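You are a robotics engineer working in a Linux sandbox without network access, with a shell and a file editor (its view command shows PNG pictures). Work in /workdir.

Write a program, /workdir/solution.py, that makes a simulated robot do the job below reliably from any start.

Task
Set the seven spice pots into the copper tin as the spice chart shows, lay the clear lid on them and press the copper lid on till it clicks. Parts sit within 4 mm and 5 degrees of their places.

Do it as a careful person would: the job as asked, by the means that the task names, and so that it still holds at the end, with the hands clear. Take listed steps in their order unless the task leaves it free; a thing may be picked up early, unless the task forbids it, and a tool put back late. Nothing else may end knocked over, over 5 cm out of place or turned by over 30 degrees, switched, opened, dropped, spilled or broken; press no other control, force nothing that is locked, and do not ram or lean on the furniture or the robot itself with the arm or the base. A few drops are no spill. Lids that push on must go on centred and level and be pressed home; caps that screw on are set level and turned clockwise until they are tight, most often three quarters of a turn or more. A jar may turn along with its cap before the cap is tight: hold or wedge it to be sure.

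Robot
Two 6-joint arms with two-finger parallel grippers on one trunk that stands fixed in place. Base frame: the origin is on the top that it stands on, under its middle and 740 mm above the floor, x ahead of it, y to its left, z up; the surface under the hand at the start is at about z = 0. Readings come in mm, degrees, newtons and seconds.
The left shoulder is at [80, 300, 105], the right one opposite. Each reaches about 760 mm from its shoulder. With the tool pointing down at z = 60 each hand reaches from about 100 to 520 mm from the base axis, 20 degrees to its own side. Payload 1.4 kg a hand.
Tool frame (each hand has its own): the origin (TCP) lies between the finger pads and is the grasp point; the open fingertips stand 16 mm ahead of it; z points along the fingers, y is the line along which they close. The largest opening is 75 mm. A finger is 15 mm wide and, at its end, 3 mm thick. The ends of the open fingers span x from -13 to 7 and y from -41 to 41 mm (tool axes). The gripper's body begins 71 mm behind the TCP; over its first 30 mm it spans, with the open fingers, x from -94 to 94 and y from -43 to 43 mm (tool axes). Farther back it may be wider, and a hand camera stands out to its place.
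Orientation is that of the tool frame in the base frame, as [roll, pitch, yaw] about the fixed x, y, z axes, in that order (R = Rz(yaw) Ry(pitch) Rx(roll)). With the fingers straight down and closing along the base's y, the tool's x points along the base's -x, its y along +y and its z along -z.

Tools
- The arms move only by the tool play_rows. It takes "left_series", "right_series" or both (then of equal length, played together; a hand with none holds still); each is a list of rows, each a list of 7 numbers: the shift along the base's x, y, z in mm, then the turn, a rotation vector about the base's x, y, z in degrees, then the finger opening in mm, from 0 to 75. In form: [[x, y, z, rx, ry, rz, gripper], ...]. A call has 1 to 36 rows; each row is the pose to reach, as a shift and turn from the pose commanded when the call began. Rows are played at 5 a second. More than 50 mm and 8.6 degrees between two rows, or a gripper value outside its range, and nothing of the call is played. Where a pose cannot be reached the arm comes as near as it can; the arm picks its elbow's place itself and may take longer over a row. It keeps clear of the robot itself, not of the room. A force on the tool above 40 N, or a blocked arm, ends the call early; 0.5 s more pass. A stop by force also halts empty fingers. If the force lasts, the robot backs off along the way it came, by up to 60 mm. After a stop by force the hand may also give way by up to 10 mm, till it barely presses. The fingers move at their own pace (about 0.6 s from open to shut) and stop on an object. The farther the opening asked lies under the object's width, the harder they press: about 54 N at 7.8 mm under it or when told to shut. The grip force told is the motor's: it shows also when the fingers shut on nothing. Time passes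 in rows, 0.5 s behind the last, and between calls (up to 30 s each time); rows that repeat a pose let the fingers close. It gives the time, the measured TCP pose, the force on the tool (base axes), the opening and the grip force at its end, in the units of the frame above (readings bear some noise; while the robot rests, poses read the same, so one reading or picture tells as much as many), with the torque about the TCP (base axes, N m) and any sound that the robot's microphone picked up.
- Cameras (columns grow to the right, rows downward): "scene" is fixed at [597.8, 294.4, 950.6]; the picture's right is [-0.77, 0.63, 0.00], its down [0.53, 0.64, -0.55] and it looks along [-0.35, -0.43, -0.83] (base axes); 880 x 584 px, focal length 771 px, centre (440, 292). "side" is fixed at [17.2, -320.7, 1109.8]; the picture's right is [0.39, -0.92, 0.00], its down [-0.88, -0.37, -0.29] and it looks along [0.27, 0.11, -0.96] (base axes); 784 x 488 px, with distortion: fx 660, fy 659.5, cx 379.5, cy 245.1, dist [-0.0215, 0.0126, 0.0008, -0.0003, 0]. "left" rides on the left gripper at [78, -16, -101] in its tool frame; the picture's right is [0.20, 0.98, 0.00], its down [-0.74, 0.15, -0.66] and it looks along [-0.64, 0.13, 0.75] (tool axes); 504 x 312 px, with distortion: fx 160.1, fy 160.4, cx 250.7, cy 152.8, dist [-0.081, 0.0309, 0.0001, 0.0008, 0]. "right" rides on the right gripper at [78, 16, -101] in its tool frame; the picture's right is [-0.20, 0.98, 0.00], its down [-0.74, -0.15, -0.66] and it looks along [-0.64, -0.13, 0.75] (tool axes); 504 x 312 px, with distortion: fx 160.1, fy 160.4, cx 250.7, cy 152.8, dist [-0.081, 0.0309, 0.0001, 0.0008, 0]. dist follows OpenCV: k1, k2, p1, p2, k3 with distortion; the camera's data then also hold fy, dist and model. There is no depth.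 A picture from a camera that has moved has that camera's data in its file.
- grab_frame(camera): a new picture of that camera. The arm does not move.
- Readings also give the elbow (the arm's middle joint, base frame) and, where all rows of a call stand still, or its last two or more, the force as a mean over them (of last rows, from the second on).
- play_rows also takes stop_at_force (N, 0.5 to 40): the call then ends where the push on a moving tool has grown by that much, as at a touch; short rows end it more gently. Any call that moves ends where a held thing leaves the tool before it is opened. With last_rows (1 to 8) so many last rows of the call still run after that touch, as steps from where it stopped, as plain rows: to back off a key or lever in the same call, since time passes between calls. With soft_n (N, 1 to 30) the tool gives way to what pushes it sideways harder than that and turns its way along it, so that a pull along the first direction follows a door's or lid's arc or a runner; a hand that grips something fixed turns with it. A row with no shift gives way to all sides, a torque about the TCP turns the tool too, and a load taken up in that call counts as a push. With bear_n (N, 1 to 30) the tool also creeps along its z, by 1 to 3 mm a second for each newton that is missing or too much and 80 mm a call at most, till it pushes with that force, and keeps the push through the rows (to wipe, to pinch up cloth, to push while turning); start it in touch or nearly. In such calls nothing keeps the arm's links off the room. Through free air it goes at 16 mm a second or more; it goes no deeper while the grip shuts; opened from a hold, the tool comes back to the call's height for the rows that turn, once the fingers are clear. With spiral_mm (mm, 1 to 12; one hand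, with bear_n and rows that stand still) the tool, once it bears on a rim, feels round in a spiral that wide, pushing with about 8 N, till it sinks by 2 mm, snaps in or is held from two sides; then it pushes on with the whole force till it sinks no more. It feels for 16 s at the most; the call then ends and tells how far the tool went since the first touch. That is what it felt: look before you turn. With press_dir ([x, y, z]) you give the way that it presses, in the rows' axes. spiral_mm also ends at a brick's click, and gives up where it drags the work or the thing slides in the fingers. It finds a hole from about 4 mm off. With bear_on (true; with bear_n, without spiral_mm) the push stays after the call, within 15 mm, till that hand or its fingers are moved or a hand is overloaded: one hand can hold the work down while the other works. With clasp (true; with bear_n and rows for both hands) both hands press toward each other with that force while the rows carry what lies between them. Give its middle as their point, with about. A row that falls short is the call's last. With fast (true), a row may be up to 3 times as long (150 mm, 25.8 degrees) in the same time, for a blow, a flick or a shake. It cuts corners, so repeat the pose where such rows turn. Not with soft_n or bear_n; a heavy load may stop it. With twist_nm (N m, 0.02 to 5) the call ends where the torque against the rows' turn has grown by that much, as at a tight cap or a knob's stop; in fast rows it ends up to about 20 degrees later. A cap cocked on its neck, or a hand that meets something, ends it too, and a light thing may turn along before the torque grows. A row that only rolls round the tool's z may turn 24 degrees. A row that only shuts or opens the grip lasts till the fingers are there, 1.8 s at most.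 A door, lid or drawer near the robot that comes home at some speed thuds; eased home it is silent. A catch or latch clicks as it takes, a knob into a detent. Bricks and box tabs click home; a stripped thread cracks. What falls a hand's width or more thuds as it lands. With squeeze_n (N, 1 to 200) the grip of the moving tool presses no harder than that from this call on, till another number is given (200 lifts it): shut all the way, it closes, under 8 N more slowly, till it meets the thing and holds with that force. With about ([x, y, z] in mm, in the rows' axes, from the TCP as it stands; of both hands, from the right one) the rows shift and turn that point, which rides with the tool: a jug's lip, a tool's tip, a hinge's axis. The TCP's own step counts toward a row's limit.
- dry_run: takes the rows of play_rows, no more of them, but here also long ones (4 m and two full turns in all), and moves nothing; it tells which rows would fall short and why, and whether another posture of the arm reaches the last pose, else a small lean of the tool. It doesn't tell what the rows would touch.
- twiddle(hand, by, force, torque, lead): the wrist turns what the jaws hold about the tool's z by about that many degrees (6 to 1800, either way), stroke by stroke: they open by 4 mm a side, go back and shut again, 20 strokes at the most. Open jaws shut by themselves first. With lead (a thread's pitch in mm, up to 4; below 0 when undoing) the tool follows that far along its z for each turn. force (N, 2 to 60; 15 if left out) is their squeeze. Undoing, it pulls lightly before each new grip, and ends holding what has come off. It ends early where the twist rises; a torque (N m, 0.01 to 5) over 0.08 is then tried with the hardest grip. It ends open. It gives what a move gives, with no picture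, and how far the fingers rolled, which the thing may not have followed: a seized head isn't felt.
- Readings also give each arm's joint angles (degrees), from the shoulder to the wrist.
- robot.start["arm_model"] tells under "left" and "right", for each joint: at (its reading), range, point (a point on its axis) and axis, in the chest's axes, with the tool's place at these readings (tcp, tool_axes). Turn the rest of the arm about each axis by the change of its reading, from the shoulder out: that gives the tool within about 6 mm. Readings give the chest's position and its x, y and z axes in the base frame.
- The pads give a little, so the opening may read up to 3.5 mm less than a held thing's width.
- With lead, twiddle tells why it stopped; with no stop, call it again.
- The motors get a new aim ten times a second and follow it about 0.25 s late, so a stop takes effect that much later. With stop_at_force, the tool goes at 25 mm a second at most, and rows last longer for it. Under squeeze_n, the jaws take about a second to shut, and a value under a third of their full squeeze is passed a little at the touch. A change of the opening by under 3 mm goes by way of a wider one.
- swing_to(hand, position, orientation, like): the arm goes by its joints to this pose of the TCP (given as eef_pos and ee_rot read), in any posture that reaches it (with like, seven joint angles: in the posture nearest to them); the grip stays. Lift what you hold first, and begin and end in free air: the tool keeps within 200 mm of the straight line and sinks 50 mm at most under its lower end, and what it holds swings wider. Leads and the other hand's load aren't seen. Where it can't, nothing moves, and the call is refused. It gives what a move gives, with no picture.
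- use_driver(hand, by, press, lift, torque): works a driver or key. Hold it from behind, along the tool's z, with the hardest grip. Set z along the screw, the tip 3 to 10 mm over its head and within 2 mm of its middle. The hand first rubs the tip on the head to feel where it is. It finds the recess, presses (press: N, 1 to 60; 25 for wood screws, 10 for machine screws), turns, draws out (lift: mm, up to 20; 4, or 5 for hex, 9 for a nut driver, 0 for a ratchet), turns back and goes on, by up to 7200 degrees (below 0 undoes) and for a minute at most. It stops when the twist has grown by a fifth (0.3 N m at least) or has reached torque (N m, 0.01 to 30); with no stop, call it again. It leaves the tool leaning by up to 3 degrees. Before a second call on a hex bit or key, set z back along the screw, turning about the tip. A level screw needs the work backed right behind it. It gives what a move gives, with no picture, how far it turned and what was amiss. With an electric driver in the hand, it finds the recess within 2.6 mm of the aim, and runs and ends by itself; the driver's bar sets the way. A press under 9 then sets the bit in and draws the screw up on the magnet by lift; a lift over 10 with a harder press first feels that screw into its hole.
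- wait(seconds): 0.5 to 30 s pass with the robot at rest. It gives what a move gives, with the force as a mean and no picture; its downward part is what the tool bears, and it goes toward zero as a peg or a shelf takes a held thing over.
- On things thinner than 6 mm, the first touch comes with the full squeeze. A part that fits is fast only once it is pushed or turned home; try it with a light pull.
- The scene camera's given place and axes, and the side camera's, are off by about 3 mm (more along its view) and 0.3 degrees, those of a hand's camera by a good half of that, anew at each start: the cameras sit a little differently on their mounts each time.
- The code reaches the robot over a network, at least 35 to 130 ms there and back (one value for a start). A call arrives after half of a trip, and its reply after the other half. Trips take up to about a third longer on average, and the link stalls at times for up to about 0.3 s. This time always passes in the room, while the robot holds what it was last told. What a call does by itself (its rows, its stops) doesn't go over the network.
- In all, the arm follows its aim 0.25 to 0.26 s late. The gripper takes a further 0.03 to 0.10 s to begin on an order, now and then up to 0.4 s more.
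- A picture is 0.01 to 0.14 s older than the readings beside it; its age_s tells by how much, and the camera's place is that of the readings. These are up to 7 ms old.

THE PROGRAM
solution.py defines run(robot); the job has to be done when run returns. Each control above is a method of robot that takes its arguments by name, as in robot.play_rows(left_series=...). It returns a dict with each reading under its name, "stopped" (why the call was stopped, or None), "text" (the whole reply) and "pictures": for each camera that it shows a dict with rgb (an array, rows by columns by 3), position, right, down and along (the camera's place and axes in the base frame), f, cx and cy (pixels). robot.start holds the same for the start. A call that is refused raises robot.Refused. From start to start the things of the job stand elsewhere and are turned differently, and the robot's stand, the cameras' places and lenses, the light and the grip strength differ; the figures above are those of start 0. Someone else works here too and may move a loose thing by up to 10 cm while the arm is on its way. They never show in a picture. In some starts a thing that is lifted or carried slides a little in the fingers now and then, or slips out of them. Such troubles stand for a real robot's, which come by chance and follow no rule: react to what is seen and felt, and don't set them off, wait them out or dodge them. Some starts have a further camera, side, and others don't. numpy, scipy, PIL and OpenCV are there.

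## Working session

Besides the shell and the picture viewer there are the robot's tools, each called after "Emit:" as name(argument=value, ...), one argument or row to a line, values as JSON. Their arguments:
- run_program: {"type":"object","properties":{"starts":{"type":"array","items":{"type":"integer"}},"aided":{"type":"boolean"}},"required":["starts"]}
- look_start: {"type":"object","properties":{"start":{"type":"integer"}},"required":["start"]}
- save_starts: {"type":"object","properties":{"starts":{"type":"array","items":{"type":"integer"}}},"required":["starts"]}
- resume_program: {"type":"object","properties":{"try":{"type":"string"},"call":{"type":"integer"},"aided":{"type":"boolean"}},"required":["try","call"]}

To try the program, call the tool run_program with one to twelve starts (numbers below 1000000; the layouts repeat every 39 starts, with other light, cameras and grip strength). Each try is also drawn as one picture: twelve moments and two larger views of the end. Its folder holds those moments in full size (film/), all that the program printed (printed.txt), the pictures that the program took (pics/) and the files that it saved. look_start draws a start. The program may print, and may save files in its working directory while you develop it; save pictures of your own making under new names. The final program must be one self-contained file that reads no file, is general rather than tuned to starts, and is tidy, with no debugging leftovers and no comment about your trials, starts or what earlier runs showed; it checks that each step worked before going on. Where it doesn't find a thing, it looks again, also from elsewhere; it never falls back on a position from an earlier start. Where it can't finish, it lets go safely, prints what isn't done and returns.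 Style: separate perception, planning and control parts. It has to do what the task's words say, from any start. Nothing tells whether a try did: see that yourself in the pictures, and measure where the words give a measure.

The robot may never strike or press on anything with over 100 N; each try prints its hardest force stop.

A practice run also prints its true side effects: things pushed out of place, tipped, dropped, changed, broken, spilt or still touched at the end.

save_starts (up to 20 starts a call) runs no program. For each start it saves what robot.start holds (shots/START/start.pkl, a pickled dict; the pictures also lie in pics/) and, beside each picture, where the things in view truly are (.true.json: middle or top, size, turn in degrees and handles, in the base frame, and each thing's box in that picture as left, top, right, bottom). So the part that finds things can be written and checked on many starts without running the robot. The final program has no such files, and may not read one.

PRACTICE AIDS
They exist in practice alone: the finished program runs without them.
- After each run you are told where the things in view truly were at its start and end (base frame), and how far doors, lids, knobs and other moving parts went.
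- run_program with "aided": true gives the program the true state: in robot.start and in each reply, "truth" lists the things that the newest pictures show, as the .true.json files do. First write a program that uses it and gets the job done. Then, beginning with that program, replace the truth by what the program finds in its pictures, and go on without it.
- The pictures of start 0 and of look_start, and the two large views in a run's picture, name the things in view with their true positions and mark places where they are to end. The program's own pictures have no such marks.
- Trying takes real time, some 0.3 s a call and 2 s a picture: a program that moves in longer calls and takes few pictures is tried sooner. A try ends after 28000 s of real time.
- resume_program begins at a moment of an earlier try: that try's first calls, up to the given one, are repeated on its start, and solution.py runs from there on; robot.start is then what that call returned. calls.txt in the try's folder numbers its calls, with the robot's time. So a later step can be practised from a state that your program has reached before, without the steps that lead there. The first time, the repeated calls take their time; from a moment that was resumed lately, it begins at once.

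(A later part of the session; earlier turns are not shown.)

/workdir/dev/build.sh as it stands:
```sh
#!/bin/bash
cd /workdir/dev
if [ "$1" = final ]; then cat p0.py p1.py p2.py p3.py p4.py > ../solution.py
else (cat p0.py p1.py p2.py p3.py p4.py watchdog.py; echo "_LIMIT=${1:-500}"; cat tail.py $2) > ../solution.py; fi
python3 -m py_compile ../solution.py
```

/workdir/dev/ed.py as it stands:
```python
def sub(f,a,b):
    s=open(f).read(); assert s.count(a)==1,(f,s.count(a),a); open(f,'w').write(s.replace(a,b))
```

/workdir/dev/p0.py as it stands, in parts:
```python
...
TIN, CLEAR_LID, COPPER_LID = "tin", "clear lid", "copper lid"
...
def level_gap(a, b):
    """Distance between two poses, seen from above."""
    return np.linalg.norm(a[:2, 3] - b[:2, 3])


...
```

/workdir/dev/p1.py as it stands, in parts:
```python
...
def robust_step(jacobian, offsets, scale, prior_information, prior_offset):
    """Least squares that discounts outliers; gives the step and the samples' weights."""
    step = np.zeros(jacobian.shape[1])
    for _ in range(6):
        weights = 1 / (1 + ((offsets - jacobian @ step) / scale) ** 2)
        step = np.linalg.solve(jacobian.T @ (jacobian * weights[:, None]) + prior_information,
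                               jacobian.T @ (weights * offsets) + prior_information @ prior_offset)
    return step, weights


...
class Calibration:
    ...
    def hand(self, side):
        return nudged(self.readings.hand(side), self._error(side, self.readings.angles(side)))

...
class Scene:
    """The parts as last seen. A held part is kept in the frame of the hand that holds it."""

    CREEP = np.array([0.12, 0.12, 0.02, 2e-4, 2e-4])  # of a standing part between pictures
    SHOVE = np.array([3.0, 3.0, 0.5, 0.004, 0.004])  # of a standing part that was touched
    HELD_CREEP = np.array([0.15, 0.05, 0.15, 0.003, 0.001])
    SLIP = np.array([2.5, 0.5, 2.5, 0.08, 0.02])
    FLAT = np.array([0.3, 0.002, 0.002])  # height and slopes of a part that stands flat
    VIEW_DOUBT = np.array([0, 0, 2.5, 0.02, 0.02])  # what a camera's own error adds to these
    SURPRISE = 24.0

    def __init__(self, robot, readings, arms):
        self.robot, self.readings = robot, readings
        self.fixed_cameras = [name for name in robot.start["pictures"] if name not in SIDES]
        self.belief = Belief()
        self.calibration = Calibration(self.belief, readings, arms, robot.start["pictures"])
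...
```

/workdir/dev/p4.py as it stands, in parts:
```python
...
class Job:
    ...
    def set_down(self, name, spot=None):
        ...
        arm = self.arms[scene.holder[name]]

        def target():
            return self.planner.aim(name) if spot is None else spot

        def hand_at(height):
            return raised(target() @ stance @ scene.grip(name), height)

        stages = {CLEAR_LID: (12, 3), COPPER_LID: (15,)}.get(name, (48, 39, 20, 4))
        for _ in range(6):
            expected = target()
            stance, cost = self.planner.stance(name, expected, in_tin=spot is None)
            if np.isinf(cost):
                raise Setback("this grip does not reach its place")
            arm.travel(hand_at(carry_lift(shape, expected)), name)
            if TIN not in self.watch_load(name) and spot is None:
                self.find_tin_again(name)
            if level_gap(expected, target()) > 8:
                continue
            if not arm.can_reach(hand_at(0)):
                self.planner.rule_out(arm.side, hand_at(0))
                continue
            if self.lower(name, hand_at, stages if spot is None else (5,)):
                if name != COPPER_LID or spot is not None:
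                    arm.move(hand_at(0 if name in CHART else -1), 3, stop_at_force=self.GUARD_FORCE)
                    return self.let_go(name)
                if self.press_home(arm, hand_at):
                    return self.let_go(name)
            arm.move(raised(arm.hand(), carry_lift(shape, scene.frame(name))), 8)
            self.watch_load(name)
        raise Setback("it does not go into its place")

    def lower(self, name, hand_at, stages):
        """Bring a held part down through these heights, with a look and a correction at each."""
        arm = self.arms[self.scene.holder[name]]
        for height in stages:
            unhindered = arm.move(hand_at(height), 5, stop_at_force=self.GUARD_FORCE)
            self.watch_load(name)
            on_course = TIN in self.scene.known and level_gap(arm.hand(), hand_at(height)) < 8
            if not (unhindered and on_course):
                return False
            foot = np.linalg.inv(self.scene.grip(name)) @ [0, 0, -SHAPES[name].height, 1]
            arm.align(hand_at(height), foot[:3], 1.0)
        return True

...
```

```bash
cd /workdir/dev; cat tail.py; cat e9.py; cat t20.py t21.py; cat ev.py; cat t3.py
```

```text
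# ---------------- DEV ONLY
import pickle as _pk, time as _tm, traceback as _tb
np.set_printoptions(precision=1,suppress=True,linewidth=220)
_TN={TIN:'copper spice tin',CLEAR_LID:'clear inner lid',COPPER_LID:'copper window lid',**{n:n+' pot' for n in CHART}}
_F=None
def _log(*a): print(*a,file=_F,flush=True)
class _Rec:
    def __init__(s,r): s.r=r; s.start=r.start; s.Refused=r.Refused; s.log=[]; s.truth={}
    def __getattr__(s,k):
        def f(**kw):
            o=getattr(s.r,k)(**kw); s.log.append((k,kw,o))
            s.truth.update({t['name']:t for t in o.get('truth',[])})
            if k=='play_rows':
                h='left' if 'left_series' in kw else 'right'; r=kw[h+'_series']
                ex=[l.split(';')[0][:110] for l in o['text'].split('\n') if not l.startswith(('left_','right_','chest','clock','stops so')) and 'allow a turn' not in l]
                _log(f'  {len(s.log)} t{o["clock"]} {h[0]} n{len(r)}',np.array(r[-1]),*[f'{a[:4]}{b}' for a,b in kw.items() if 'series' not in a and a!='press_dir'],o[h+'_eef_pos'],'F',o[h+'_ft_force'],'w',o[h+'_gripper_width'],ex or '')
            if k=='dry_run' and 'short' in o['text']: _log('DRY',len(s.log),o['text'][:150])
            return o
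        return f
def _wrap(cls,n,fn):
    o=getattr(cls,n); setattr(cls,n,lambda s,*a,**k:fn(o,s,*a,**k))
def _study(o,s,cam,p):
    k0=set(s.known); r=o(s,cam,p); x=''
    for n in s.holder: x+=f' held {s.belief[n]*[1,1,1,57,57]} off {s.frame(n)[:3,3]-place_of(n,s.frame(TIN))[:3,3]} tilt {tilt_degrees(s.frame(n)):.1f}'
    T=s.robot.truth
    for n in s.holder:
        if _TN[n] in T and _TN[TIN] in T:
            f=s.frame(n); sh=SHAPES[n]; c=f[:3,3]+f[:3,2]*(sh.knob-sh.height)/2-s.frame(TIN)[:3,3]+[0,0,23]
            x+=f' ERR {c-(np.array(T[_TN[n]]["centre"])-T[_TN[TIN]]["centre"])} ttilt {T[_TN[n]]["tilt"]}'
    _log(f'  {len(s.robot.log)} look {cam}',','.join(sorted(n[:3] for n in r)),*([f'LOST {k0-s.known}'] if k0-s.known else []),*[f'NEW {n} {s.belief[n]*[1,1,1,57,57]}' for n in s.known-k0],x); return r
def _plan(o,s,n):
    p=o(s,n)
    if p is None: _log('PLAN none',n); return p
    g=s.scene.frame(n)@p.grasp
    _log('PLAN',n,s.scene.belief[n]*[1,1,1,57,57],p.side,f'cost {p.cost:.1f} lean {np.degrees(np.arcsin(p.grasp[2,0])):.0f} open {p.opening:.0f} q',np.degrees(s.arms[p.side].inverse(g)[0]).round(),'via'*int(p.regrip)); return p
def _offs(s): return ' '.join(f'{n[:3]}{s.frame(n)[:3,3]-place_of(n,s.frame(TIN))[:3,3]}' for n in s.in_tin())
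def _letgo(o,j,n,*a,**k):
    r=o(j,n,*a,**k); _log('LETGO',n,_offs(j.scene),'tin',j.scene.belief[TIN][:3]); return r
def _terr(j,n):
    T=j.robot.truth
    return (np.array(T[_TN[n]]['centre'])-place_of(n,pose(T[_TN[TIN]]['centre']))[:3,3])[:2] if _TN[n] in T and _TN[TIN] in T else ''
def _push(o,j,n,p):
    a=f'PUSH {n} {p.side} dir {p.direction[:2]} est {-j.planner.way_home(n)[:2]} true {_terr(j,n)}'; o(j,n,p); _log(a,f'=> est {-j.planner.way_home(n)[:2]} true {_terr(j,n)}')
def _stance(o,s,n,t,in_tin):
    r,c=o(s,n,t,in_tin)
    if __import__('sys')._getframe(2).f_code.co_name=='set_down':
        h=(t@r@s.scene.grip(n))[None]; _log('STANCE',n,f'head {np.degrees(np.arctan2(r[1,0],r[0,0])):.0f} up {r[2,3]:.0f} tip {tilt_degrees(r):.0f} gaps',np.array([s.clearance(h,hand_points(grip_width(SHAPES[n])+w),[n])[0] for w in (0,RELEASE_GAP)]),'tip',transform(s.scene.grip(n),FINGERTIP[None])[0],f'cost {c:.1f}')
    return r,c
def _init(o,j,r):
    o(j,r); global _J; _J=j
_wrap(Scene,'study',_study);_wrap(Planner,'pick',_plan);_wrap(Job,'push_home',_push);_wrap(Planner,'stance',_stance);_wrap(Job,'let_go',_letgo);_wrap(Job,'__init__',_init)
_sb=Setback.__init__
Setback.__init__=lambda s,*a:(_log('SETBACK',*a),_sb(s,*a))[1]
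_run=run
def run(robot):
    global _F
    _arm_watchdog(_LIMIT); _F=open('log.txt','w'); r=_Rec(robot); t=_tm.time()
    try: _run(r)
    except BaseException: print(_tb.format_exc()[-400:])
    _sg.alarm(0)
    _log('END',_offs(_J.scene))
    _log('mount',*[_J.scene.belief[s,'mount'][:3] for s in SIDES])
    print(f'real {_tm.time()-t:.0f} cpu {_tm.process_time():.0f}')
    if type(robot).__name__!='Replay':
        for k,kw,o in r.log:
            for p in o.get('pictures',{}).values(): p['rgb']=None
        _pk.dump((dict(robot.start),r.log),open('log.pkl','wb'))
def _drop(j,n,rng,kind):
    sc=j.scene; p=j.pick_up(n); arm=j.arms[p.side]; c=sc.frame(TIN)[:3,3]
    a=np.radians(rng.uniform(60,200)) if kind=='in' else rng.uniform(0,6.28); u=np.array([np.cos(a),np.sin(a),0])
    if kind=='in': pt=c+u*rng.choice([rng.uniform(68,84),rng.uniform(36,48)])
    elif kind=='slot': pt=place_of(n,sc.frame(TIN))[:3,3]+u*rng.uniform(10,24)
    elif kind=='out': pt=c+u*rng.uniform(96,110)
    else: l=sc.frame(COPPER_LID)[:3,3]; pt=l+facing(rng.uniform(-60,60))@unit((c-l)*[1,1,0])*rng.uniform(98,112)
    tg=pose([pt[0],pt[1],46]); st,_=j.planner.stance(n,raised(tg,60),True)
    arm.travel(raised(tg@st@sc.grip(n),60),n); arm.set_opening(75); sc.forget(n); _log('DROP',len(j.robot.log),n,kind,pt)
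    return pt
def _co(j):
    rng=np.random.default_rng(int(abs(j.robot.start['pictures']['scene']['position'][0])*100)); j.survey(); names=list(CHART); k=int(rng.integers(1,3))
    for n in names[:k]: j.put_in_place(n)
    for n,kind in zip(names[k:],rng.permutation(['in','out','lid','slot'])):
        try:
            pt=_drop(j,n,rng,kind)
            for d in ((0,0),(-60,80),(-60,-80)): j.look_at(pt[:2]+d,None,125)
            for c in j.scene.fixed_cameras: j.scene.look(c)
            t=j.robot.truth[_TN[n]]; _log('FELL',len(j.robot.log),n,kind,t['centre'],t['tilt'],n in j.scene.known)
        except Setback: pass
Job.carry_out=_co
# collect fallen-pot views
from t4 import *
import re
out=[]
for run in sys.argv[2:]:
    L=open(rundir(run)+'/log.txt').read()
    spans=[(int(a),int(b),n) for (a,),(b,n) in zip(re.findall(r'DROP (\d+)()',L) and [(x,) for x in re.findall(r'DROP (\d+)',L)],re.findall(r'FELL (\d+) (dry mango|\w+)',L))]
    spans=spans or {'28_7':[(37,75,'salt')],'28_18':[(155,190,'turmeric')],'29_35':[(int(re.findall(r'  (\d+) .*held thing',L)[0]),int(re.findall(r'  (\d+) .*held thing',L)[0])+38,'fennel')]}[run]
    V={s:[] for s in spans}
    def cb(i,c,sc,seen,T,pic):
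        for s in spans:
            if s[0]<i<=s[1]:
                v=View(pic)
                if c in SIDES: sc._hide_gripper(c,v)
                for n in CHART:
                    if n in sc.known and T[TN[n]]['tilt']>26: print(run,i,'false upright',n,sc.belief[n]*[1,1,1,57,57]); sc.forget(n)
                V[s].append((i,c,pic,v.free.astype(np.uint8),sc.calibration.camera(c,v)[0],{n:sc.frame(n) for n in sc.known if n!=s[2]},dict(T)))
    replay(run,cb,spans[-1][1])
    out+=[(run,s[2],V[s]) for s in spans]
pickle.dump(out,open(sys.argv[1],'wb')); print(len(out))
from t4 import *
D=pickle.load(open('/tmp/f1.pkl','rb'))+pickle.load(open('/tmp/f2.pkl','rb'))
def crop(v,cam,c,k=1):
    p=v.project(cam,np.array([c]))[0]; h=50*v.focal[0]/max((c-cam[:3,3])@cam[:3,2],60); s=150*k/(2*h)
    M=np.array([[s,0,75*k-s*p[0]],[0,s,75*k-s*p[1]]]); return cv2.warpAffine(v.rgb.astype(np.uint8)[...,::-1].copy(),M,(150*k,150*k),flags=cv2.INTER_CUBIC),M
if __name__=='__main__':
  rows=[]
  for run,n,V in D:
    t=V[-1][6][TN[n]]
    if t['tilt']<20: continue
    ims=[crop(View(pic),cam,np.array(t['centre']))[0] for i,c,pic,free,cam,P,T in V[:5]]
    ims+=[0*ims[0]]*(5-len(ims)); cv2.putText(ims[0],f'{run} {n[:3]} {t["tilt"]}',(2,12),0,0.45,(0,255,255),1); rows.append(np.hstack(ims))
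  rows+=[0*rows[0]]*(len(rows)%2); h=len(rows)//2
  cv2.imwrite('/workdir/pics/c.png',np.hstack([np.vstack(rows[:h]),np.vstack(rows[h:])]))
# summary of a batch from logs
import sys,glob,re,pickle,numpy as np
np.set_printoptions(precision=1,suppress=True,linewidth=200)
B={'salt':None,'fennel':-90,'chilli':-30,'turmeric':30,'cumin':90,'dry mango':150,'mustard':-150}
for d in sorted(glob.glob(f'/workdir/runs/{int(sys.argv[1]):03d}_*')):
    try: start,log=pickle.load(open(d+'/log.pkl','rb'))
    except Exception: print(d,'no log'); continue
    T={}
    for k,kw,o in log: T.update({t['name']:t for t in o.get('truth',[])})
    o=d.split('_')[-1]
    if T:
        c=np.array(T['copper spice tin']['centre'])
        e=[np.linalg.norm(T[n+' pot']['centre'][:2]-c[:2]-(0 if b is None else 58.2*np.array([np.cos(np.radians(b)),np.sin(np.radians(b))]))) for n,b in B.items()]
        o+=f' err {np.array(e)}'
    print(o); last=''
    for l in open(d+'/log.txt'):
        m=re.match(r'  (\d+) ',l)
        if m: last=m[1]
        if l.startswith(('SETB','DRY','PLAN none','PUSH','STANCE mus')) or 'via' in l: print('   ',last,l.strip()[:130])
        elif 'LOST' in l: print('   ',last,re.search(r'LOST \{.*?\}',l)[0])
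        elif l.rstrip().endswith(("']",'"]')) and 'stop8' not in l and 'held thing' not in l: print('   ',last,l[l.index(' F '):].strip()[:150])
from t1 import *
exec(open('p2.py').read())
def truth_scene(s):
    d,T=load(s); sc,rd=mk(d)
    for n in SHAPES:
        t=T[TN[n]]; sh=SHAPES[n]; a=np.radians(t['tilt']); ax=np.array([-np.sin(a),0,np.cos(a)])
        sc.belief.reset(n,np.r_[t['centre']-ax*(sh.knob-sh.height)/2,ax[:2]/ax[2]],np.ones(5)); sc.known.add(n)
    return sc,Planner(sc,sc.calibration.arms)
def sethand(sc,side,h):
    r=sc.calibration.reading_for(side,h); d=sc.readings.reply=dict(sc.readings.reply)
    d[side+'_eef_pos']=r[:3,3]; d[side+'_ee_rot']=Rotation.from_matrix(r[:3,:3]@TOOL_TO_HAND).as_euler('xyz',degrees=True); d[side+'_joint angles']=np.insert(np.degrees(sc.calibration.arms[side].inverse(r)[0]),2,0)
def bad(pl,side,a,b,n=None):
    C=pl.scene.calibration; path=np.array(pl.route(side,a,b,n)); return int(np.isinf(pl.posture_cost(side,path)).sum())
if __name__=='__main__':
  for s in eval(sys.argv[1]):
    sc,pl=truth_scene(s); o=f'{s}:'; t=time.time(); at={k:pl.parking(k) for k in SIDES}
    for n in [*CHART,CLEAR_LID,COPPER_LID]:
        for k in range(3):
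            p=pl.pick(n); f=sc.frame(n)
            if p is None: o+=f' {n[:3]} NONE'; break
            tw=twist_between(f@p.grasp,f@p.hover); sh=np.linalg.norm(tw[:2])
            x=f' {n[:3]} {p.side[0]}{np.degrees(np.arcsin(p.grasp[2,0])):.0f}/{p.cost:.1f}'
            if sh>1 or abs(tw[5])>.01: x+=f'[h{sh:.0f},{np.degrees(tw[5]):.0f}]'
            if np.isinf(pl.posture_cost(p.side,nudged(f@p.grasp,np.outer(np.linspace(0,1,9),tw))).max()): x+='!hover'
            if b:=bad(pl,p.side,at[p.side],f@p.hover): x+=f'!come{b}'
            sethand(sc,p.side,f@p.grasp); sc.attach(n,p.side); sethand(sc,p.side,f@p.hover)
            tg=pl.stopovers(n)[0] if p.regrip else pl.aim(n); st,c=pl.stance(n,tg,not p.regrip); h=tg@st@sc.grip(n); up=raised(h,carry_lift(SHAPES[n],tg))
            if b:=bad(pl,p.side,f@p.hover,up,n): x+=f'!way{b}'
            at={k:pl.parking(k) for k in SIDES}; at[p.side]=above(raised(h,42),102)
            gs=[pl.clearance(h[None],hand_points(w),but=[n])[0] for w in (55.6,71.6)]
            if n in CHART and (gs[1]<1.2 or st[2,3]>3 or p.regrip): x+=f'(^{st[2,3]:.0f} g{gs[0]:.1f},{gs[1]:.1f})'
            if p.regrip: x+=f'>{tg[:2,3].astype(int)}c{c:.1f}>'
            if p.cost>3 or '(' in x or '[' in x or '!' in x or k: o+=x
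            sc.holder.pop(n); sc.belief.reset(n,rim_state(tg),np.ones(5))
            if not p.regrip: break
    print(o,round(time.time()-t),flush=True)
```

```bash
cd /workdir/dev; python3 - <<'E'
from ed import sub
sub('p4.py','''            on_course = TIN in self.scene.known and level_gap(arm.hand(), hand_at(height)) < 8
            if not (unhindered and on_course):
''','''            on_course = level_gap(arm.hand(), hand_at(height)) < 8
            if not (unhindered and on_course and (TIN in self.scene.known or not in_tin)):
''')
sub('p4.py','''    def lower(self, name, hand_at, stages):
        """Bring a held part down through these heights, with a look and a correction at each."""
        arm = self.arms[self.scene.holder[name]]
        for height in stages:
''','''    def lower(self, name, hand_at, in_tin):
        """Bring a held part down in stages, with a look and a correction at each."""
        arm = self.arms[self.scene.holder[name]]
        stages = {CLEAR_LID: (12, 3), COPPER_LID: (15,)}.get(name, (48, 39, 20, 4))
        for height in stages if in_tin else (5,):
''')
sub('p4.py','''        stages = {CLEAR_LID: (12, 3), COPPER_LID: (15,)}.get(name, (48, 39, 20, 4))
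        for _ in range(6):
''','''        for _ in range(6):
''')
sub('p4.py','self.lower(name, hand_at, stages if spot is None else (5,))','self.lower(name, hand_at, in_tin=spot is None)')
sub('p1.py','height and slopes of','height and tilts of')
E
mkdir -p bak30; cp p?.py tail.py bak30/; ./build.sh 1100; cat t4.py
```

```text
# event replay of a run through the current Scene
import sys,types,time
from rep import *
import os
exec(open(os.environ.get('P0','p0.py')).read().replace(*os.environ.get('R1','a=a').split('=')).replace(*os.environ.get('R2','a=a').split('='))+open(os.environ.get('P1','p1.py')).read())
np.set_printoptions(precision=1,suppress=True,linewidth=200)
TN={TIN:'copper spice tin',CLEAR_LID:'clear inner lid',COPPER_LID:'copper window lid',**{n:n+' pot' for n in CHART}}
def centre(sc,n):
    f=sc.frame(n); s=SHAPES[n]; return f[:3,3]+f[:3,2]*(s.knob-s.height)/2
def replay(run,cb,upto=9999):
    d,log=loadrun(run); rd=Readings(d); sc=Scene(types.SimpleNamespace(start=d),rd,{s:Kinematics(d,s) for s in SIDES})
    T={t['name']:t for t in d.get('truth',[])}
    for c in sc.fixed_cameras: sc.study(c,d['pictures'][c])
    shut={'left':False,'right':False}
    for i,(k,kw,o) in enumerate(log[:upto]):
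        T.update({t['name']:t for t in o.get('truth',[])})
        if k=='play_rows':
            h='left' if 'left_series' in kw else 'right'; g=kw[h+'_series'][-1][6]; held=[n for n in sc.holder if sc.holder[n]==h]
            if g>0 and held:
                sc.detach(held[0])
                if held[0]==CLEAR_LID and CLEAR_LID in sc.in_tin(): sc.covered|=set(CHART)
            rd.reply=o
            if g==0 and held and rd.opening(h)<10: sc.forget(held[0])
            if g==0 and not shut[h] and rd.opening(h)>10 and sc.known-{TIN}:
                n=min(sc.known-{TIN},key=lambda n:level_gap(sc.frame(n),sc.calibration.hand(h)))
                if level_gap(sc.frame(n),sc.calibration.hand(h))<25: sc.attach(n,h); sc.covered|=set(CHART) if n not in CHART else set()
                else: print('no part at grasp',i+1)
            shut[h]=g==0
            if g==0 and rd.opening(h)<5 and 'stop_at_force' in kw and np.abs(kw[h+'_series'][-1][2])<5 and sc.calibration.hand(h)[2,3]<68 and sc.in_tin():
                hd=sc.calibration.hand(h); tp=pose(transform(hd,FINGERTIP[None])[0]+8*unit(np.array(kw[h+'_series'][-1][:3])))
                sc.touch(min(sc.in_tin(),key=lambda n:level_gap(sc.frame(n),tp)))
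        elif k=='grab_frame':
            c=kw['camera']; seen=sc.study(c,o['pictures'][c]); cb(i+1,c,sc,seen,T,o['pictures'][c])
    return sc
if __name__=='__main__':
    out=[]
    for run in sys.argv[2:]:
        def cb(i,c,sc,seen,T,pic):
            if c not in SIDES or i<24 or TIN not in sc.known: return
            v=View(pic); sc._hide_gripper(c,v); cam=sc.calibration.camera(c,v)[0]
            for n in CHART:
                t=T.get(TN[n])
                if n in sc.covered or not t or t['tilt']>0: continue
                if n in sc.holder:
                    if t['tilt']>0: continue
                    st=rim_state(sc.frame(n)); bl=[]
                else:
                    st=np.r_[np.array(t['centre'])-T[TN[TIN]]['centre']+centre(sc,TIN),0,0]
                    if n in sc.known and np.abs(st-sc.belief[n])[:2].max()<8: st=sc.belief[n]
                    bl=sc.parts(but=[n])
                st[2]=t['centre'][2]+18; st[3:]=0
                f=RimFinder(v,cam,n,bl)
                if f.pixel_size(st)<1.4 and f.in_view(st)>0.7: out.append((run,i,n,n in sc.holder,st,cam,[([k for k in SHAPES if SHAPES[k] is s][0],fr) for s,fr in bl],v.free.astype(np.uint8),pic))
        replay(run,cb)
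    pickle.dump(out,open(sys.argv[1],'wb')); print(len(out))
```

Emit:
run_program(
  starts=[40,43,46,49,52,55,58,61,64,67],
)

```text
start 40: the program ran to its end; ended at 386 s after 312 calls; force stops 0; side effects: none; picture: runs/030_start40/film.png
truly, at the start (base frame, mm): copper spice tin middle [178.0, -13.0, 33.0], turned 95.0 degrees; salt pot middle [337.0, 18.0, 28.0], turned -168.0 degrees; turmeric pot middle [446.0, -51.0, 28.0], turned -170.0 degrees; chilli pot middle [427.0, -131.0, 28.0], turned 95.0 degrees; fennel pot middle [133.0, 177.0, 18.0], turned 95.0 degrees; mustard pot middle [124.0, -166.0, 18.0], turned 177.0 degrees; dry mango pot middle [255.0, 176.0, 28.0], turned -13.0 degrees; cumin pot middle [185.0, -257.0, 28.0], turned 145.0 degrees; clear inner lid middle [275.0, 345.0, 19.0], turned 64.0 degrees; copper window lid middle [387.0, -310.0, 32.0], turned 75.0 degrees; saffron napkin middle [596.0, 391.0, 18.0], its own corners [[677.0, 476.0, 1.0], [582.0, 444.0, 1.0], [526.0, 393.0, 1.0], [648.0, 309.0, 2.0]], 30% lying open; red checked tea towel middle [409.0, -545.0, 27.0], its own corners [[535.0, -581.0, 5.0], [433.0, -544.0, 1.0], [270.0, -505.0, 3.0], [407.0, -472.0, 1.0]], 18% lying open; teak board middle [330.0, 0.0, 5.0], turned -90.0 degrees; spice chart middle [612.0, 10.0, 133.0], turned -90.0 degrees
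truly, at the end (base frame, mm): copper spice tin middle [178.0, -13.0, 33.0], turned 95.0 degrees; salt pot middle [178.0, -12.0, 32.0], turned -170.0 degrees; turmeric pot middle [229.0, 16.0, 32.0], turned -103.0 degrees; chilli pot middle [229.0, -42.0, 32.0], turned 111.0 degrees; fennel pot middle [179.0, -71.0, 32.0], turned 78.0 degrees; mustard pot middle [127.0, -43.0, 32.0], turned 177.0 degrees; dry mango pot middle [129.0, 16.0, 32.0], turned 78.0 degrees; cumin pot middle [179.0, 46.0, 32.0], turned -104.0 degrees; clear inner lid middle [177.0, -14.0, 59.0], turned -13.0 degrees; copper window lid middle [178.0, -13.0, 69.0], turned 142.0 degrees; red checked tea towel middle [409.0, -545.0, 27.0], its own corners [[535.0, -581.0, 5.0], [433.0, -544.0, 1.0], [270.0, -505.0, 3.0], [407.0, -472.0, 1.0]], 18% lying open; teak board middle [330.0, 0.0, 5.0], turned -90.0 degrees; saffron napkin middle [596.0, 391.0, 18.0], its own corners [[677.0, 476.0, 1.0], [582.0, 444.0, 1.0], [526.0, 393.0, 1.0], [648.0, 309.0, 2.0]], 30% lying open; spice chart middle [612.0, 10.0, 133.0], turned -90.0 degrees
salt: it slipped out of the fingers
real 505 cpu 26

start 43: the program ran to its end; ended at 401 s after 338 calls; force stops 0; side effects: none; picture: runs/030_start43/film.png
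truly, at the start (base frame, mm): copper spice tin middle [290.0, 0.0, 33.0], turned -90.0 degrees; salt pot middle [142.0, -32.0, 24.0], turned -92.0 degrees; turmeric pot middle [361.0, 138.0, 28.0], turned 170.0 degrees; chilli pot middle [195.0, -148.0, 28.0], turned -147.0 degrees; fennel pot middle [194.0, 178.0, 28.0], turned 83.0 degrees; mustard pot middle [148.0, -244.0, 25.0], turned 129.0 degrees; dry mango pot middle [288.0, 150.0, 28.0], turned -90.0 degrees; cumin pot middle [470.0, 47.0, 28.0], turned -85.0 degrees; clear inner lid middle [241.0, 357.0, 19.0], turned 162.0 degrees; copper window lid middle [384.0, -304.0, 32.0], turned -96.0 degrees; saffron napkin middle [596.0, 391.0, 18.0], its own corners [[677.0, 476.0, 1.0], [582.0, 444.0, 1.0], [526.0, 393.0, 1.0], [648.0, 309.0, 2.0]], 30% lying open; red checked tea towel middle [409.0, -545.0, 27.0], its own corners [[535.0, -581.0, 5.0], [433.0, -544.0, 1.0], [270.0, -505.0, 3.0], [407.0, -472.0, 1.0]], 18% lying open; teak board middle [330.0, 0.0, 5.0], turned -90.0 degrees; spice chart middle [624.0, -13.0, 133.0], turned -90.0 degrees
truly, at the end (base frame, mm): copper spice tin middle [290.0, 0.0, 33.0], turned -90.0 degrees; salt pot middle [292.0, 0.0, 32.0], turned -115.0 degrees; turmeric pot middle [340.0, 30.0, 32.0], turned 172.0 degrees; chilli pot middle [341.0, -29.0, 32.0], turned -129.0 degrees; fennel pot middle [291.0, -59.0, 32.0], turned 150.0 degrees; mustard pot middle [240.0, -29.0, 32.0], turned 131.0 degrees; dry mango pot middle [241.0, 30.0, 32.0], turned 36.0 degrees; cumin pot middle [290.0, 59.0, 32.0], turned -74.0 degrees; clear inner lid middle [290.0, -1.0, 59.0], turned 90.0 degrees; copper window lid middle [290.0, 0.0, 69.0], turned -24.0 degrees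; red checked tea towel middle [409.0, -545.0, 27.0], its own corners [[535.0, -581.0, 5.0], [433.0, -544.0, 1.0], [270.0, -505.0, 3.0], [407.0, -472.0, 1.0]], 18% lying open; teak board middle [330.0, 0.0, 5.0], turned -90.0 degrees; saffron napkin middle [596.0, 391.0, 18.0], its own corners [[677.0, 476.0, 1.0], [582.0, 444.0, 1.0], [526.0, 393.0, 1.0], [648.0, 309.0, 2.0]], 30% lying open
real 524 cpu 34

start 46: the program ran to its end; ended at 352 s after 283 calls; force stops 0; side effects: none; picture: runs/030_start46/film.png
truly, at the start (base frame, mm): copper spice tin middle [290.0, 0.0, 33.0], turned -90.0 degrees; salt pot middle [214.0, -343.0, 28.0], turned 134.0 degrees; turmeric pot middle [448.0, 193.0, 28.0], turned 117.0 degrees; chilli pot middle [142.0, -139.0, 24.0], turned 145.0 degrees; fennel pot middle [114.0, -6.0, 18.0], turned -177.0 degrees; mustard pot middle [235.0, -221.0, 28.0], turned 141.0 degrees; dry mango pot middle [438.0, 28.0, 28.0], turned -160.0 degrees; cumin pot middle [372.0, -150.0, 28.0], turned -90.0 degrees; clear inner lid middle [268.0, 324.0, 19.0], turned 47.0 degrees; copper window lid middle [392.0, -304.0, 32.0], turned -90.0 degrees; saffron napkin middle [596.0, 391.0, 18.0], its own corners [[677.0, 476.0, 1.0], [582.0, 444.0, 1.0], [526.0, 393.0, 1.0], [648.0, 309.0, 2.0]], 30% lying open; red checked tea towel middle [409.0, -545.0, 27.0], its own corners [[535.0, -581.0, 5.0], [433.0, -544.0, 1.0], [270.0, -505.0, 3.0], [407.0, -472.0, 1.0]], 18% lying open; teak board middle [330.0, 0.0, 5.0], turned -90.0 degrees; spice chart middle [618.0, -16.0, 133.0], turned -91.0 degrees
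truly, at the end (base frame, mm): copper spice tin middle [290.0, 0.0, 33.0], turned -90.0 degrees; salt pot middle [290.0, -1.0, 32.0], turned -154.0 degrees; turmeric pot middle [340.0, 28.0, 32.0], turned 96.0 degrees; chilli pot middle [341.0, -29.0, 32.0], turned 140.0 degrees; fennel pot middle [290.0, -57.0, 32.0], turned 69.0 degrees; mustard pot middle [238.0, -29.0, 32.0], turned -135.0 degrees; dry mango pot middle [239.0, 30.0, 32.0], turned -82.0 degrees; cumin pot middle [289.0, 58.0, 32.0], turned 78.0 degrees; clear inner lid middle [290.0, -1.0, 59.0], turned -13.0 degrees; copper window lid middle [290.0, 0.0, 69.0], turned -24.0 degrees; red checked tea towel middle [409.0, -545.0, 27.0], its own corners [[535.0, -581.0, 5.0], [433.0, -544.0, 1.0], [270.0, -505.0, 3.0], [407.0, -472.0, 1.0]], 18% lying open; teak board middle [330.0, 0.0, 5.0], turned -90.0 degrees; saffron napkin middle [596.0, 391.0, 18.0], its own corners [[677.0, 476.0, 1.0], [582.0, 444.0, 1.0], [526.0, 393.0, 1.0], [648.0, 309.0, 2.0]], 30% lying open
turmeric: it is no longer under the hand
real 439 cpu 24

start 49: the program ran to its end; ended at 395 s after 327 calls; force stops 0; side effects: none; picture: runs/030_start49/film.png
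truly, at the start (base frame, mm): copper spice tin middle [290.0, 0.0, 33.0], turned -90.0 degrees; salt pot middle [118.0, -109.0, 18.0], turned 0.0 degrees; turmeric pot middle [372.0, 150.0, 28.0], turned -90.0 degrees; chilli pot middle [432.0, 63.0, 28.0], turned 90.0 degrees; fennel pot middle [126.0, 42.0, 18.0], turned -98.0 degrees; mustard pot middle [343.0, -170.0, 28.0], turned 108.0 degrees; dry mango pot middle [118.0, 181.0, 18.0], turned -91.0 degrees; cumin pot middle [437.0, -171.0, 28.0], turned 116.0 degrees; clear inner lid middle [323.0, 351.0, 19.0], turned 11.0 degrees; copper window lid middle [326.0, -333.0, 32.0], turned 2.0 degrees; saffron napkin middle [596.0, 391.0, 18.0], its own corners [[677.0, 476.0, 1.0], [582.0, 444.0, 1.0], [526.0, 393.0, 1.0], [648.0, 309.0, 2.0]], 30% lying open; red checked tea towel middle [409.0, -545.0, 27.0], its own corners [[535.0, -581.0, 5.0], [433.0, -544.0, 1.0], [270.0, -505.0, 3.0], [407.0, -472.0, 1.0]], 18% lying open; teak board middle [330.0, 0.0, 5.0], turned -90.0 degrees; spice chart middle [620.0, -51.0, 133.0], turned -90.0 degrees
truly, at the end (base frame, mm): copper spice tin middle [290.0, 0.0, 33.0], turned -90.0 degrees; salt pot middle [290.0, -1.0, 32.0], turned -30.0 degrees; turmeric pot middle [341.0, 28.0, 32.0], turned -96.0 degrees; chilli pot middle [341.0, -30.0, 32.0], turned 53.0 degrees; fennel pot middle [291.0, -59.0, 32.0], turned 4.0 degrees; mustard pot middle [238.0, -30.0, 32.0], turned -161.0 degrees; dry mango pot middle [240.0, 30.0, 32.0], turned -62.0 degrees; cumin pot middle [291.0, 57.0, 32.0], turned -76.0 degrees; clear inner lid middle [290.0, -1.0, 59.0], turned -49.0 degrees; copper window lid middle [290.0, 0.0, 69.0], turned 87.0 degrees; red checked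 tea towel middle [409.0, -545.0, 27.0], its own corners [[535.0, -581.0, 5.0], [433.0, -544.0, 1.0], [270.0, -505.0, 3.0], [407.0, -472.0, 1.0]], 18% lying open; teak board middle [330.0, 0.0, 5.0], turned -90.0 degrees; saffron napkin middle [596.0, 391.0, 18.0], its own corners [[677.0, 476.0, 1.0], [582.0, 444.0, 1.0], [526.0, 393.0, 1.0], [648.0, 309.0, 2.0]], 30% lying open
real 474 cpu 31

start 52: the program ran to its end; ended at 336 s after 293 calls; force stops 0; side effects: none; picture: runs/030_start52/film.png
truly, at the start (base frame, mm): copper spice tin middle [290.0, 0.0, 33.0], turned -90.0 degrees; salt pot middle [462.0, -199.0, 28.0], turned 73.0 degrees; turmeric pot middle [113.0, 142.0, 18.0], turned -40.0 degrees; chilli pot middle [431.0, -48.0, 28.0], turned 60.0 degrees; fennel pot middle [390.0, 249.0, 28.0], turned 94.0 degrees; mustard pot middle [114.0, -80.0, 18.0], turned 162.0 degrees; dry mango pot middle [124.0, 22.0, 18.0], turned -37.0 degrees; cumin pot middle [297.0, -154.0, 28.0], turned -177.0 degrees; clear inner lid middle [312.0, 393.0, 19.0], turned -170.0 degrees; copper window lid middle [293.0, -307.0, 32.0], turned 93.0 degrees; saffron napkin middle [596.0, 391.0, 18.0], its own corners [[677.0, 476.0, 1.0], [582.0, 444.0, 1.0], [526.0, 393.0, 1.0], [648.0, 309.0, 2.0]], 30% lying open; red checked tea towel middle [409.0, -545.0, 27.0], its own corners [[535.0, -581.0, 5.0], [433.0, -544.0, 1.0], [270.0, -505.0, 3.0], [407.0, -472.0, 1.0]], 18% lying open; teak board middle [330.0, 0.0, 5.0], turned -90.0 degrees; spice chart middle [616.0, -23.0, 133.0], turned -90.0 degrees
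truly, at the end (base frame, mm): copper spice tin middle [290.0, 0.0, 33.0], turned -90.0 degrees; salt pot middle [291.0, 1.0, 32.0], turned 115.0 degrees; turmeric pot middle [340.0, 29.0, 32.0], turned -22.0 degrees; chilli pot middle [341.0, -29.0, 32.0], turned 78.0 degrees; fennel pot middle [290.0, -58.0, 32.0], turned 106.0 degrees; mustard pot middle [240.0, -30.0, 32.0], turned -174.0 degrees; dry mango pot middle [239.0, 29.0, 32.0], turned -114.0 degrees; cumin pot middle [289.0, 57.0, 32.0], turned -9.0 degrees; clear inner lid middle [291.0, -1.0, 59.0], turned 118.0 degrees; copper window lid middle [290.0, 0.0, 69.0], turned 171.0 degrees; red checked tea towel middle [409.0, -545.0, 27.0], its own corners [[535.0, -581.0, 5.0], [433.0, -544.0, 1.0], [270.0, -505.0, 3.0], [407.0, -472.0, 1.0]], 18% lying open; teak board middle [330.0, 0.0, 5.0], turned -90.0 degrees; saffron napkin middle [596.0, 391.0, 18.0], its own corners [[677.0, 476.0, 1.0], [582.0, 444.0, 1.0], [526.0, 393.0, 1.0], [648.0, 309.0, 2.0]], 30% lying open
real 438 cpu 21

start 55: the program ran to its end; ended at 334 s after 281 calls; force stops 0; side effects: none; picture: runs/030_start55/film.png
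truly, at the start (base frame, mm): copper spice tin middle [290.0, 100.0, 33.0], turned -90.0 degrees; salt pot middle [247.0, -43.0, 28.0], turned 110.0 degrees; turmeric pot middle [140.0, 32.0, 23.0], turned -127.0 degrees; chilli pot middle [462.0, -177.0, 28.0], turned -179.0 degrees; fennel pot middle [304.0, 242.0, 28.0], turned -100.0 degrees; mustard pot middle [436.0, 55.0, 28.0], turned 20.0 degrees; dry mango pot middle [447.0, 182.0, 28.0], turned 170.0 degrees; cumin pot middle [116.0, -68.0, 18.0], turned -30.0 degrees; clear inner lid middle [369.0, 438.0, 19.0], turned -72.0 degrees; copper window lid middle [310.0, -205.0, 32.0], turned -90.0 degrees; red checked tea towel middle [409.0, -445.0, 27.0], its own corners [[535.0, -481.0, 5.0], [433.0, -444.0, 1.0], [270.0, -405.0, 3.0], [407.0, -372.0, 1.0]], 18% lying open; teak board middle [330.0, 100.0, 5.0], turned -90.0 degrees; spice chart middle [611.0, 128.0, 133.0], turned -90.0 degrees; saffron napkin middle [596.0, 491.0, 18.0], its own corners [[677.0, 576.0, 1.0], [582.0, 544.0, 1.0], [526.0, 493.0, 1.0], [648.0, 409.0, 2.0]], 30% lying open
truly, at the end (base frame, mm): copper spice tin middle [290.0, 100.0, 33.0], turned -90.0 degrees; salt pot middle [290.0, 99.0, 32.0], turned 128.0 degrees; turmeric pot middle [341.0, 130.0, 32.0], turned 88.0 degrees; chilli pot middle [341.0, 71.0, 32.0], turned -131.0 degrees; fennel pot middle [290.0, 42.0, 32.0], turned -70.0 degrees; mustard pot middle [239.0, 70.0, 32.0], turned 37.0 degrees; dry mango pot middle [241.0, 128.0, 32.0], turned -119.0 degrees; cumin pot middle [291.0, 159.0, 32.0], turned 36.0 degrees; clear inner lid middle [290.0, 99.0, 59.0], turned -137.0 degrees; copper window lid middle [290.0, 100.0, 69.0], turned -12.0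 degrees; red checked tea towel middle [409.0, -445.0, 27.0], its own corners [[535.0, -481.0, 5.0], [433.0, -444.0, 1.0], [270.0, -405.0, 3.0], [407.0, -372.0, 1.0]], 18% lying open; teak board middle [330.0, 100.0, 5.0], turned -90.0 degrees; saffron napkin middle [596.0, 491.0, 18.0], its own corners [[677.0, 576.0, 1.0], [582.0, 544.0, 1.0], [526.0, 493.0, 1.0], [648.0, 409.0, 2.0]], 30% lying open; spice chart middle [611.0, 128.0, 133.0], turned -90.0 degrees
real 437 cpu 22

start 58: the program ran to its end; ended at 365 s after 307 calls; force stops 0; side effects: none; picture: runs/030_start58/film.png
truly, at the start (base frame, mm): copper spice tin middle [290.0, -200.0, 33.0], turned -90.0 degrees; salt pot middle [143.0, -162.0, 24.0], turned 122.0 degrees; turmeric pot middle [454.0, -32.0, 28.0], turned 11.0 degrees; chilli pot middle [456.0, -350.0, 28.0], turned -90.0 degrees; fennel pot middle [370.0, -50.0, 28.0], turned 138.0 degrees; mustard pot middle [290.0, -340.0, 28.0], turned -26.0 degrees; dry mango pot middle [116.0, -34.0, 18.0], turned -112.0 degrees; cumin pot middle [444.0, -279.0, 28.0], turned -95.0 degrees; clear inner lid middle [337.0, 194.0, 19.0], turned 173.0 degrees; copper window lid middle [392.0, -492.0, 32.0], turned -86.0 degrees; teak board middle [330.0, -200.0, 5.0], turned -90.0 degrees; spice chart middle [610.0, -200.0, 133.0], turned -90.0 degrees; saffron napkin middle [596.0, 191.0, 18.0], its own corners [[677.0, 276.0, 1.0], [582.0, 244.0, 1.0], [526.0, 193.0, 1.0], [648.0, 109.0, 2.0]], 30% lying open
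truly, at the end (base frame, mm): copper spice tin middle [290.0, -200.0, 33.0], turned -90.0 degrees; salt pot middle [292.0, -202.0, 32.0], turned 81.0 degrees; turmeric pot middle [341.0, -171.0, 32.0], turned 73.0 degrees; chilli pot middle [342.0, -229.0, 32.0], turned -18.0 degrees; fennel pot middle [290.0, -259.0, 32.0], turned 90.0 degrees; mustard pot middle [239.0, -230.0, 32.0], turned 124.0 degrees; dry mango pot middle [239.0, -171.0, 32.0], turned -161.0 degrees; cumin pot middle [290.0, -141.0, 32.0], turned -86.0 degrees; clear inner lid middle [291.0, -200.0, 59.0], turned -139.0 degrees; copper window lid middle [290.0, -200.0, 69.0], turned -32.0 degrees; teak board middle [330.0, -200.0, 5.0], turned -90.0 degrees; saffron napkin middle [596.0, 191.0, 18.0], its own corners [[677.0, 276.0, 1.0], [582.0, 244.0, 1.0], [526.0, 193.0, 1.0], [648.0, 109.0, 2.0]], 30% lying open; red checked tea towel middle [409.0, -745.0, 27.0], its own corners [[535.0, -781.0, 5.0], [433.0, -744.0, 1.0], [270.0, -705.0, 3.0], [407.0, -672.0, 1.0]], 18% lying open; spice chart middle [610.0, -200.0, 133.0], turned -90.0 degrees
cumin: it slipped out of the fingers
real 459 cpu 27

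start 61: the program ran to its end; ended at 353 s after 302 calls; force stops 0; side effects: none; picture: runs/030_start61/film.png
truly, at the start (base frame, mm): copper spice tin middle [290.0, -100.0, 33.0], turned -90.0 degrees; salt pot middle [128.0, -76.0, 18.0], turned -120.0 degrees; turmeric pot middle [339.0, 114.0, 28.0], turned 92.0 degrees; chilli pot middle [461.0, -181.0, 28.0], turned -75.0 degrees; fennel pot middle [245.0, 115.0, 28.0], turned 168.0 degrees; mustard pot middle [296.0, -246.0, 28.0], turned -161.0 degrees; dry mango pot middle [463.0, 80.0, 28.0], turned -107.0 degrees; cumin pot middle [372.0, -250.0, 28.0], turned -90.0 degrees; clear inner lid middle [263.0, 277.0, 19.0], turned 86.0 degrees; copper window lid middle [310.0, -405.0, 32.0], turned -90.0 degrees; saffron napkin middle [596.0, 291.0, 18.0], its own corners [[677.0, 376.0, 1.0], [582.0, 344.0, 1.0], [526.0, 293.0, 1.0], [648.0, 209.0, 2.0]], 30% lying open; teak board middle [330.0, -100.0, 5.0], turned -90.0 degrees; spice chart middle [624.0, -59.0, 133.0], turned -91.0 degrees; red checked tea towel middle [409.0, -645.0, 27.0], its own corners [[535.0, -681.0, 5.0], [433.0, -644.0, 1.0], [270.0, -605.0, 3.0], [407.0, -572.0, 1.0]], 18% lying open
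truly, at the end (base frame, mm): copper spice tin middle [290.0, -100.0, 33.0], turned -90.0 degrees; salt pot middle [290.0, -100.0, 32.0], turned -156.0 degrees; turmeric pot middle [340.0, -70.0, 32.0], turned 38.0 degrees; chilli pot middle [341.0, -129.0, 32.0], turned -27.0 degrees; fennel pot middle [290.0, -159.0, 32.0], turned -155.0 degrees; mustard pot middle [240.0, -129.0, 32.0], turned -53.0 degrees; dry mango pot middle [239.0, -70.0, 32.0], turned -107.0 degrees; cumin pot middle [290.0, -42.0, 32.0], turned 108.0 degrees; clear inner lid middle [291.0, -100.0, 59.0], turned 8.0 degrees; copper window lid middle [290.0, -100.0, 69.0], turned -23.0 degrees; red checked tea towel middle [409.0, -645.0, 27.0], its own corners [[535.0, -681.0, 5.0], [433.0, -644.0, 1.0], [270.0, -605.0, 3.0], [407.0, -572.0, 1.0]], 18% lying open; saffron napkin middle [596.0, 291.0, 18.0], its own corners [[677.0, 376.0, 1.0], [582.0, 344.0, 1.0], [526.0, 293.0, 1.0], [648.0, 209.0, 2.0]], 30% lying open; teak board middle [330.0, -100.0, 5.0], turned -90.0 degrees
real 456 cpu 22

start 64: the program ran to its end; ended at 529 s after 485 calls; force stops 0; side effects: none; picture: runs/030_start64/film.png
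truly, at the start (base frame, mm): copper spice tin middle [290.0, -100.0, 33.0], turned -90.0 degrees; salt pot middle [288.0, -250.0, 28.0], turned -90.0 degrees; turmeric pot middle [119.0, -28.0, 18.0], turned 10.0 degrees; chilli pot middle [442.0, -119.0, 28.0], turned 52.0 degrees; fennel pot middle [423.0, -27.0, 28.0], turned -98.0 degrees; mustard pot middle [358.0, -233.0, 28.0], turned 94.0 degrees; dry mango pot middle [182.0, 124.0, 28.0], turned -177.0 degrees; cumin pot middle [459.0, -393.0, 28.0], turned -38.0 degrees; clear inner lid middle [374.0, 168.0, 19.0], turned 149.0 degrees; copper window lid middle [310.0, -405.0, 32.0], turned -90.0 degrees; saffron napkin middle [596.0, 291.0, 18.0], its own corners [[677.0, 376.0, 1.0], [582.0, 344.0, 1.0], [526.0, 293.0, 1.0], [648.0, 209.0, 2.0]], 30% lying open; teak board middle [330.0, -100.0, 5.0], turned -90.0 degrees; spice chart middle [618.0, -107.0, 133.0], turned -88.0 degrees; red checked tea towel middle [409.0, -645.0, 27.0], its own corners [[535.0, -681.0, 5.0], [433.0, -644.0, 1.0], [270.0, -605.0, 3.0], [407.0, -572.0, 1.0]], 18% lying open
truly, at the end (base frame, mm): copper spice tin middle [290.0, -100.0, 33.0], turned -90.0 degrees; salt pot middle [290.0, -100.0, 32.0], turned -60.0 degrees; turmeric pot middle [341.0, -70.0, 32.0], turned -105.0 degrees; chilli pot middle [341.0, -128.0, 32.0], turned 91.0 degrees; fennel pot middle [291.0, -158.0, 32.0], turned -92.0 degrees; mustard pot middle [239.0, -129.0, 32.0], turned -148.0 degrees; dry mango pot middle [242.0, -70.0, 32.0], turned -39.0 degrees; cumin pot middle [290.0, -41.0, 32.0], turned 166.0 degrees; clear inner lid middle [291.0, -100.0, 59.0], turned -175.0 degrees; copper window lid middle [290.0, -100.0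, 69.0], turned -24.0 degrees; red checked tea towel middle [409.0, -645.0, 27.0], its own corners [[535.0, -681.0, 5.0], [433.0, -644.0, 1.0], [270.0, -605.0, 3.0], [407.0, -572.0, 1.0]], 18% lying open; saffron napkin middle [596.0, 291.0, 18.0], its own corners [[677.0, 376.0, 1.0], [582.0, 344.0, 1.0], [526.0, 293.0, 1.0], [648.0, 209.0, 2.0]], 30% lying open; teak board middle [330.0, -100.0, 5.0], turned -90.0 degrees
clear lid: it does not go into its place
real 693 cpu 36

start 67: the program ran to its end; ended at 405 s after 345 calls; force stops 0; side effects: none; picture: runs/030_start67/film.png
truly, at the start (base frame, mm): copper spice tin middle [290.0, -100.0, 33.0], turned -90.0 degrees; salt pot middle [458.0, -2.0, 28.0], turned 62.0 degrees; turmeric pot middle [143.0, 134.0, 24.0], turned -171.0 degrees; chilli pot middle [454.0, -183.0, 28.0], turned -124.0 degrees; fennel pot middle [120.0, 42.0, 18.0], turned -54.0 degrees; mustard pot middle [289.0, -244.0, 28.0], turned 56.0 degrees; dry mango pot middle [126.0, -131.0, 18.0], turned -177.0 degrees; cumin pot middle [372.0, -250.0, 28.0], turned -90.0 degrees; clear inner lid middle [361.0, 207.0, 19.0], turned -5.0 degrees; copper window lid middle [310.0, -405.0, 32.0], turned -90.0 degrees; saffron napkin middle [596.0, 291.0, 18.0], its own corners [[677.0, 376.0, 1.0], [582.0, 344.0, 1.0], [526.0, 293.0, 1.0], [648.0, 209.0, 2.0]], 30% lying open; teak board middle [330.0, -100.0, 5.0], turned -90.0 degrees; spice chart middle [619.0, -126.0, 133.0], turned -90.0 degrees; red checked tea towel middle [409.0, -645.0, 27.0], its own corners [[535.0, -681.0, 5.0], [433.0, -644.0, 1.0], [270.0, -605.0, 3.0], [407.0, -572.0, 1.0]], 18% lying open
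truly, at the end (base frame, mm): copper spice tin middle [290.0, -100.0, 33.0], turned -90.0 degrees; salt pot middle [290.0, -100.0, 32.0], turned 62.0 degrees; turmeric pot middle [341.0, -71.0, 32.0], turned -147.0 degrees; chilli pot middle [338.0, -129.0, 32.0], turned -37.0 degrees; fennel pot middle [291.0, -158.0, 32.0], turned 41.0 degrees; mustard pot middle [240.0, -129.0, 32.0], turned 163.0 degrees; dry mango pot middle [240.0, -71.0, 32.0], turned -164.0 degrees; cumin pot middle [290.0, -43.0, 32.0], turned 96.0 degrees; clear inner lid middle [289.0, -101.0, 59.0], turned -5.0 degrees; copper window lid middle [290.0, -100.0, 69.0], turned -30.0 degrees; red checked tea towel middle [409.0, -645.0, 27.0], its own corners [[535.0, -681.0, 5.0], [433.0, -644.0, 1.0], [270.0, -605.0, 3.0], [407.0, -572.0, 1.0]], 18% lying open; teak board middle [330.0, -100.0, 5.0], turned -90.0 degrees; saffron napkin middle [596.0, 291.0, 18.0], its own corners [[677.0, 376.0, 1.0], [582.0, 344.0, 1.0], [526.0, 293.0, 1.0], [648.0, 209.0, 2.0]], 30% lying open
chilli: it slipped out of the fingers
real 523 cpu 28
```

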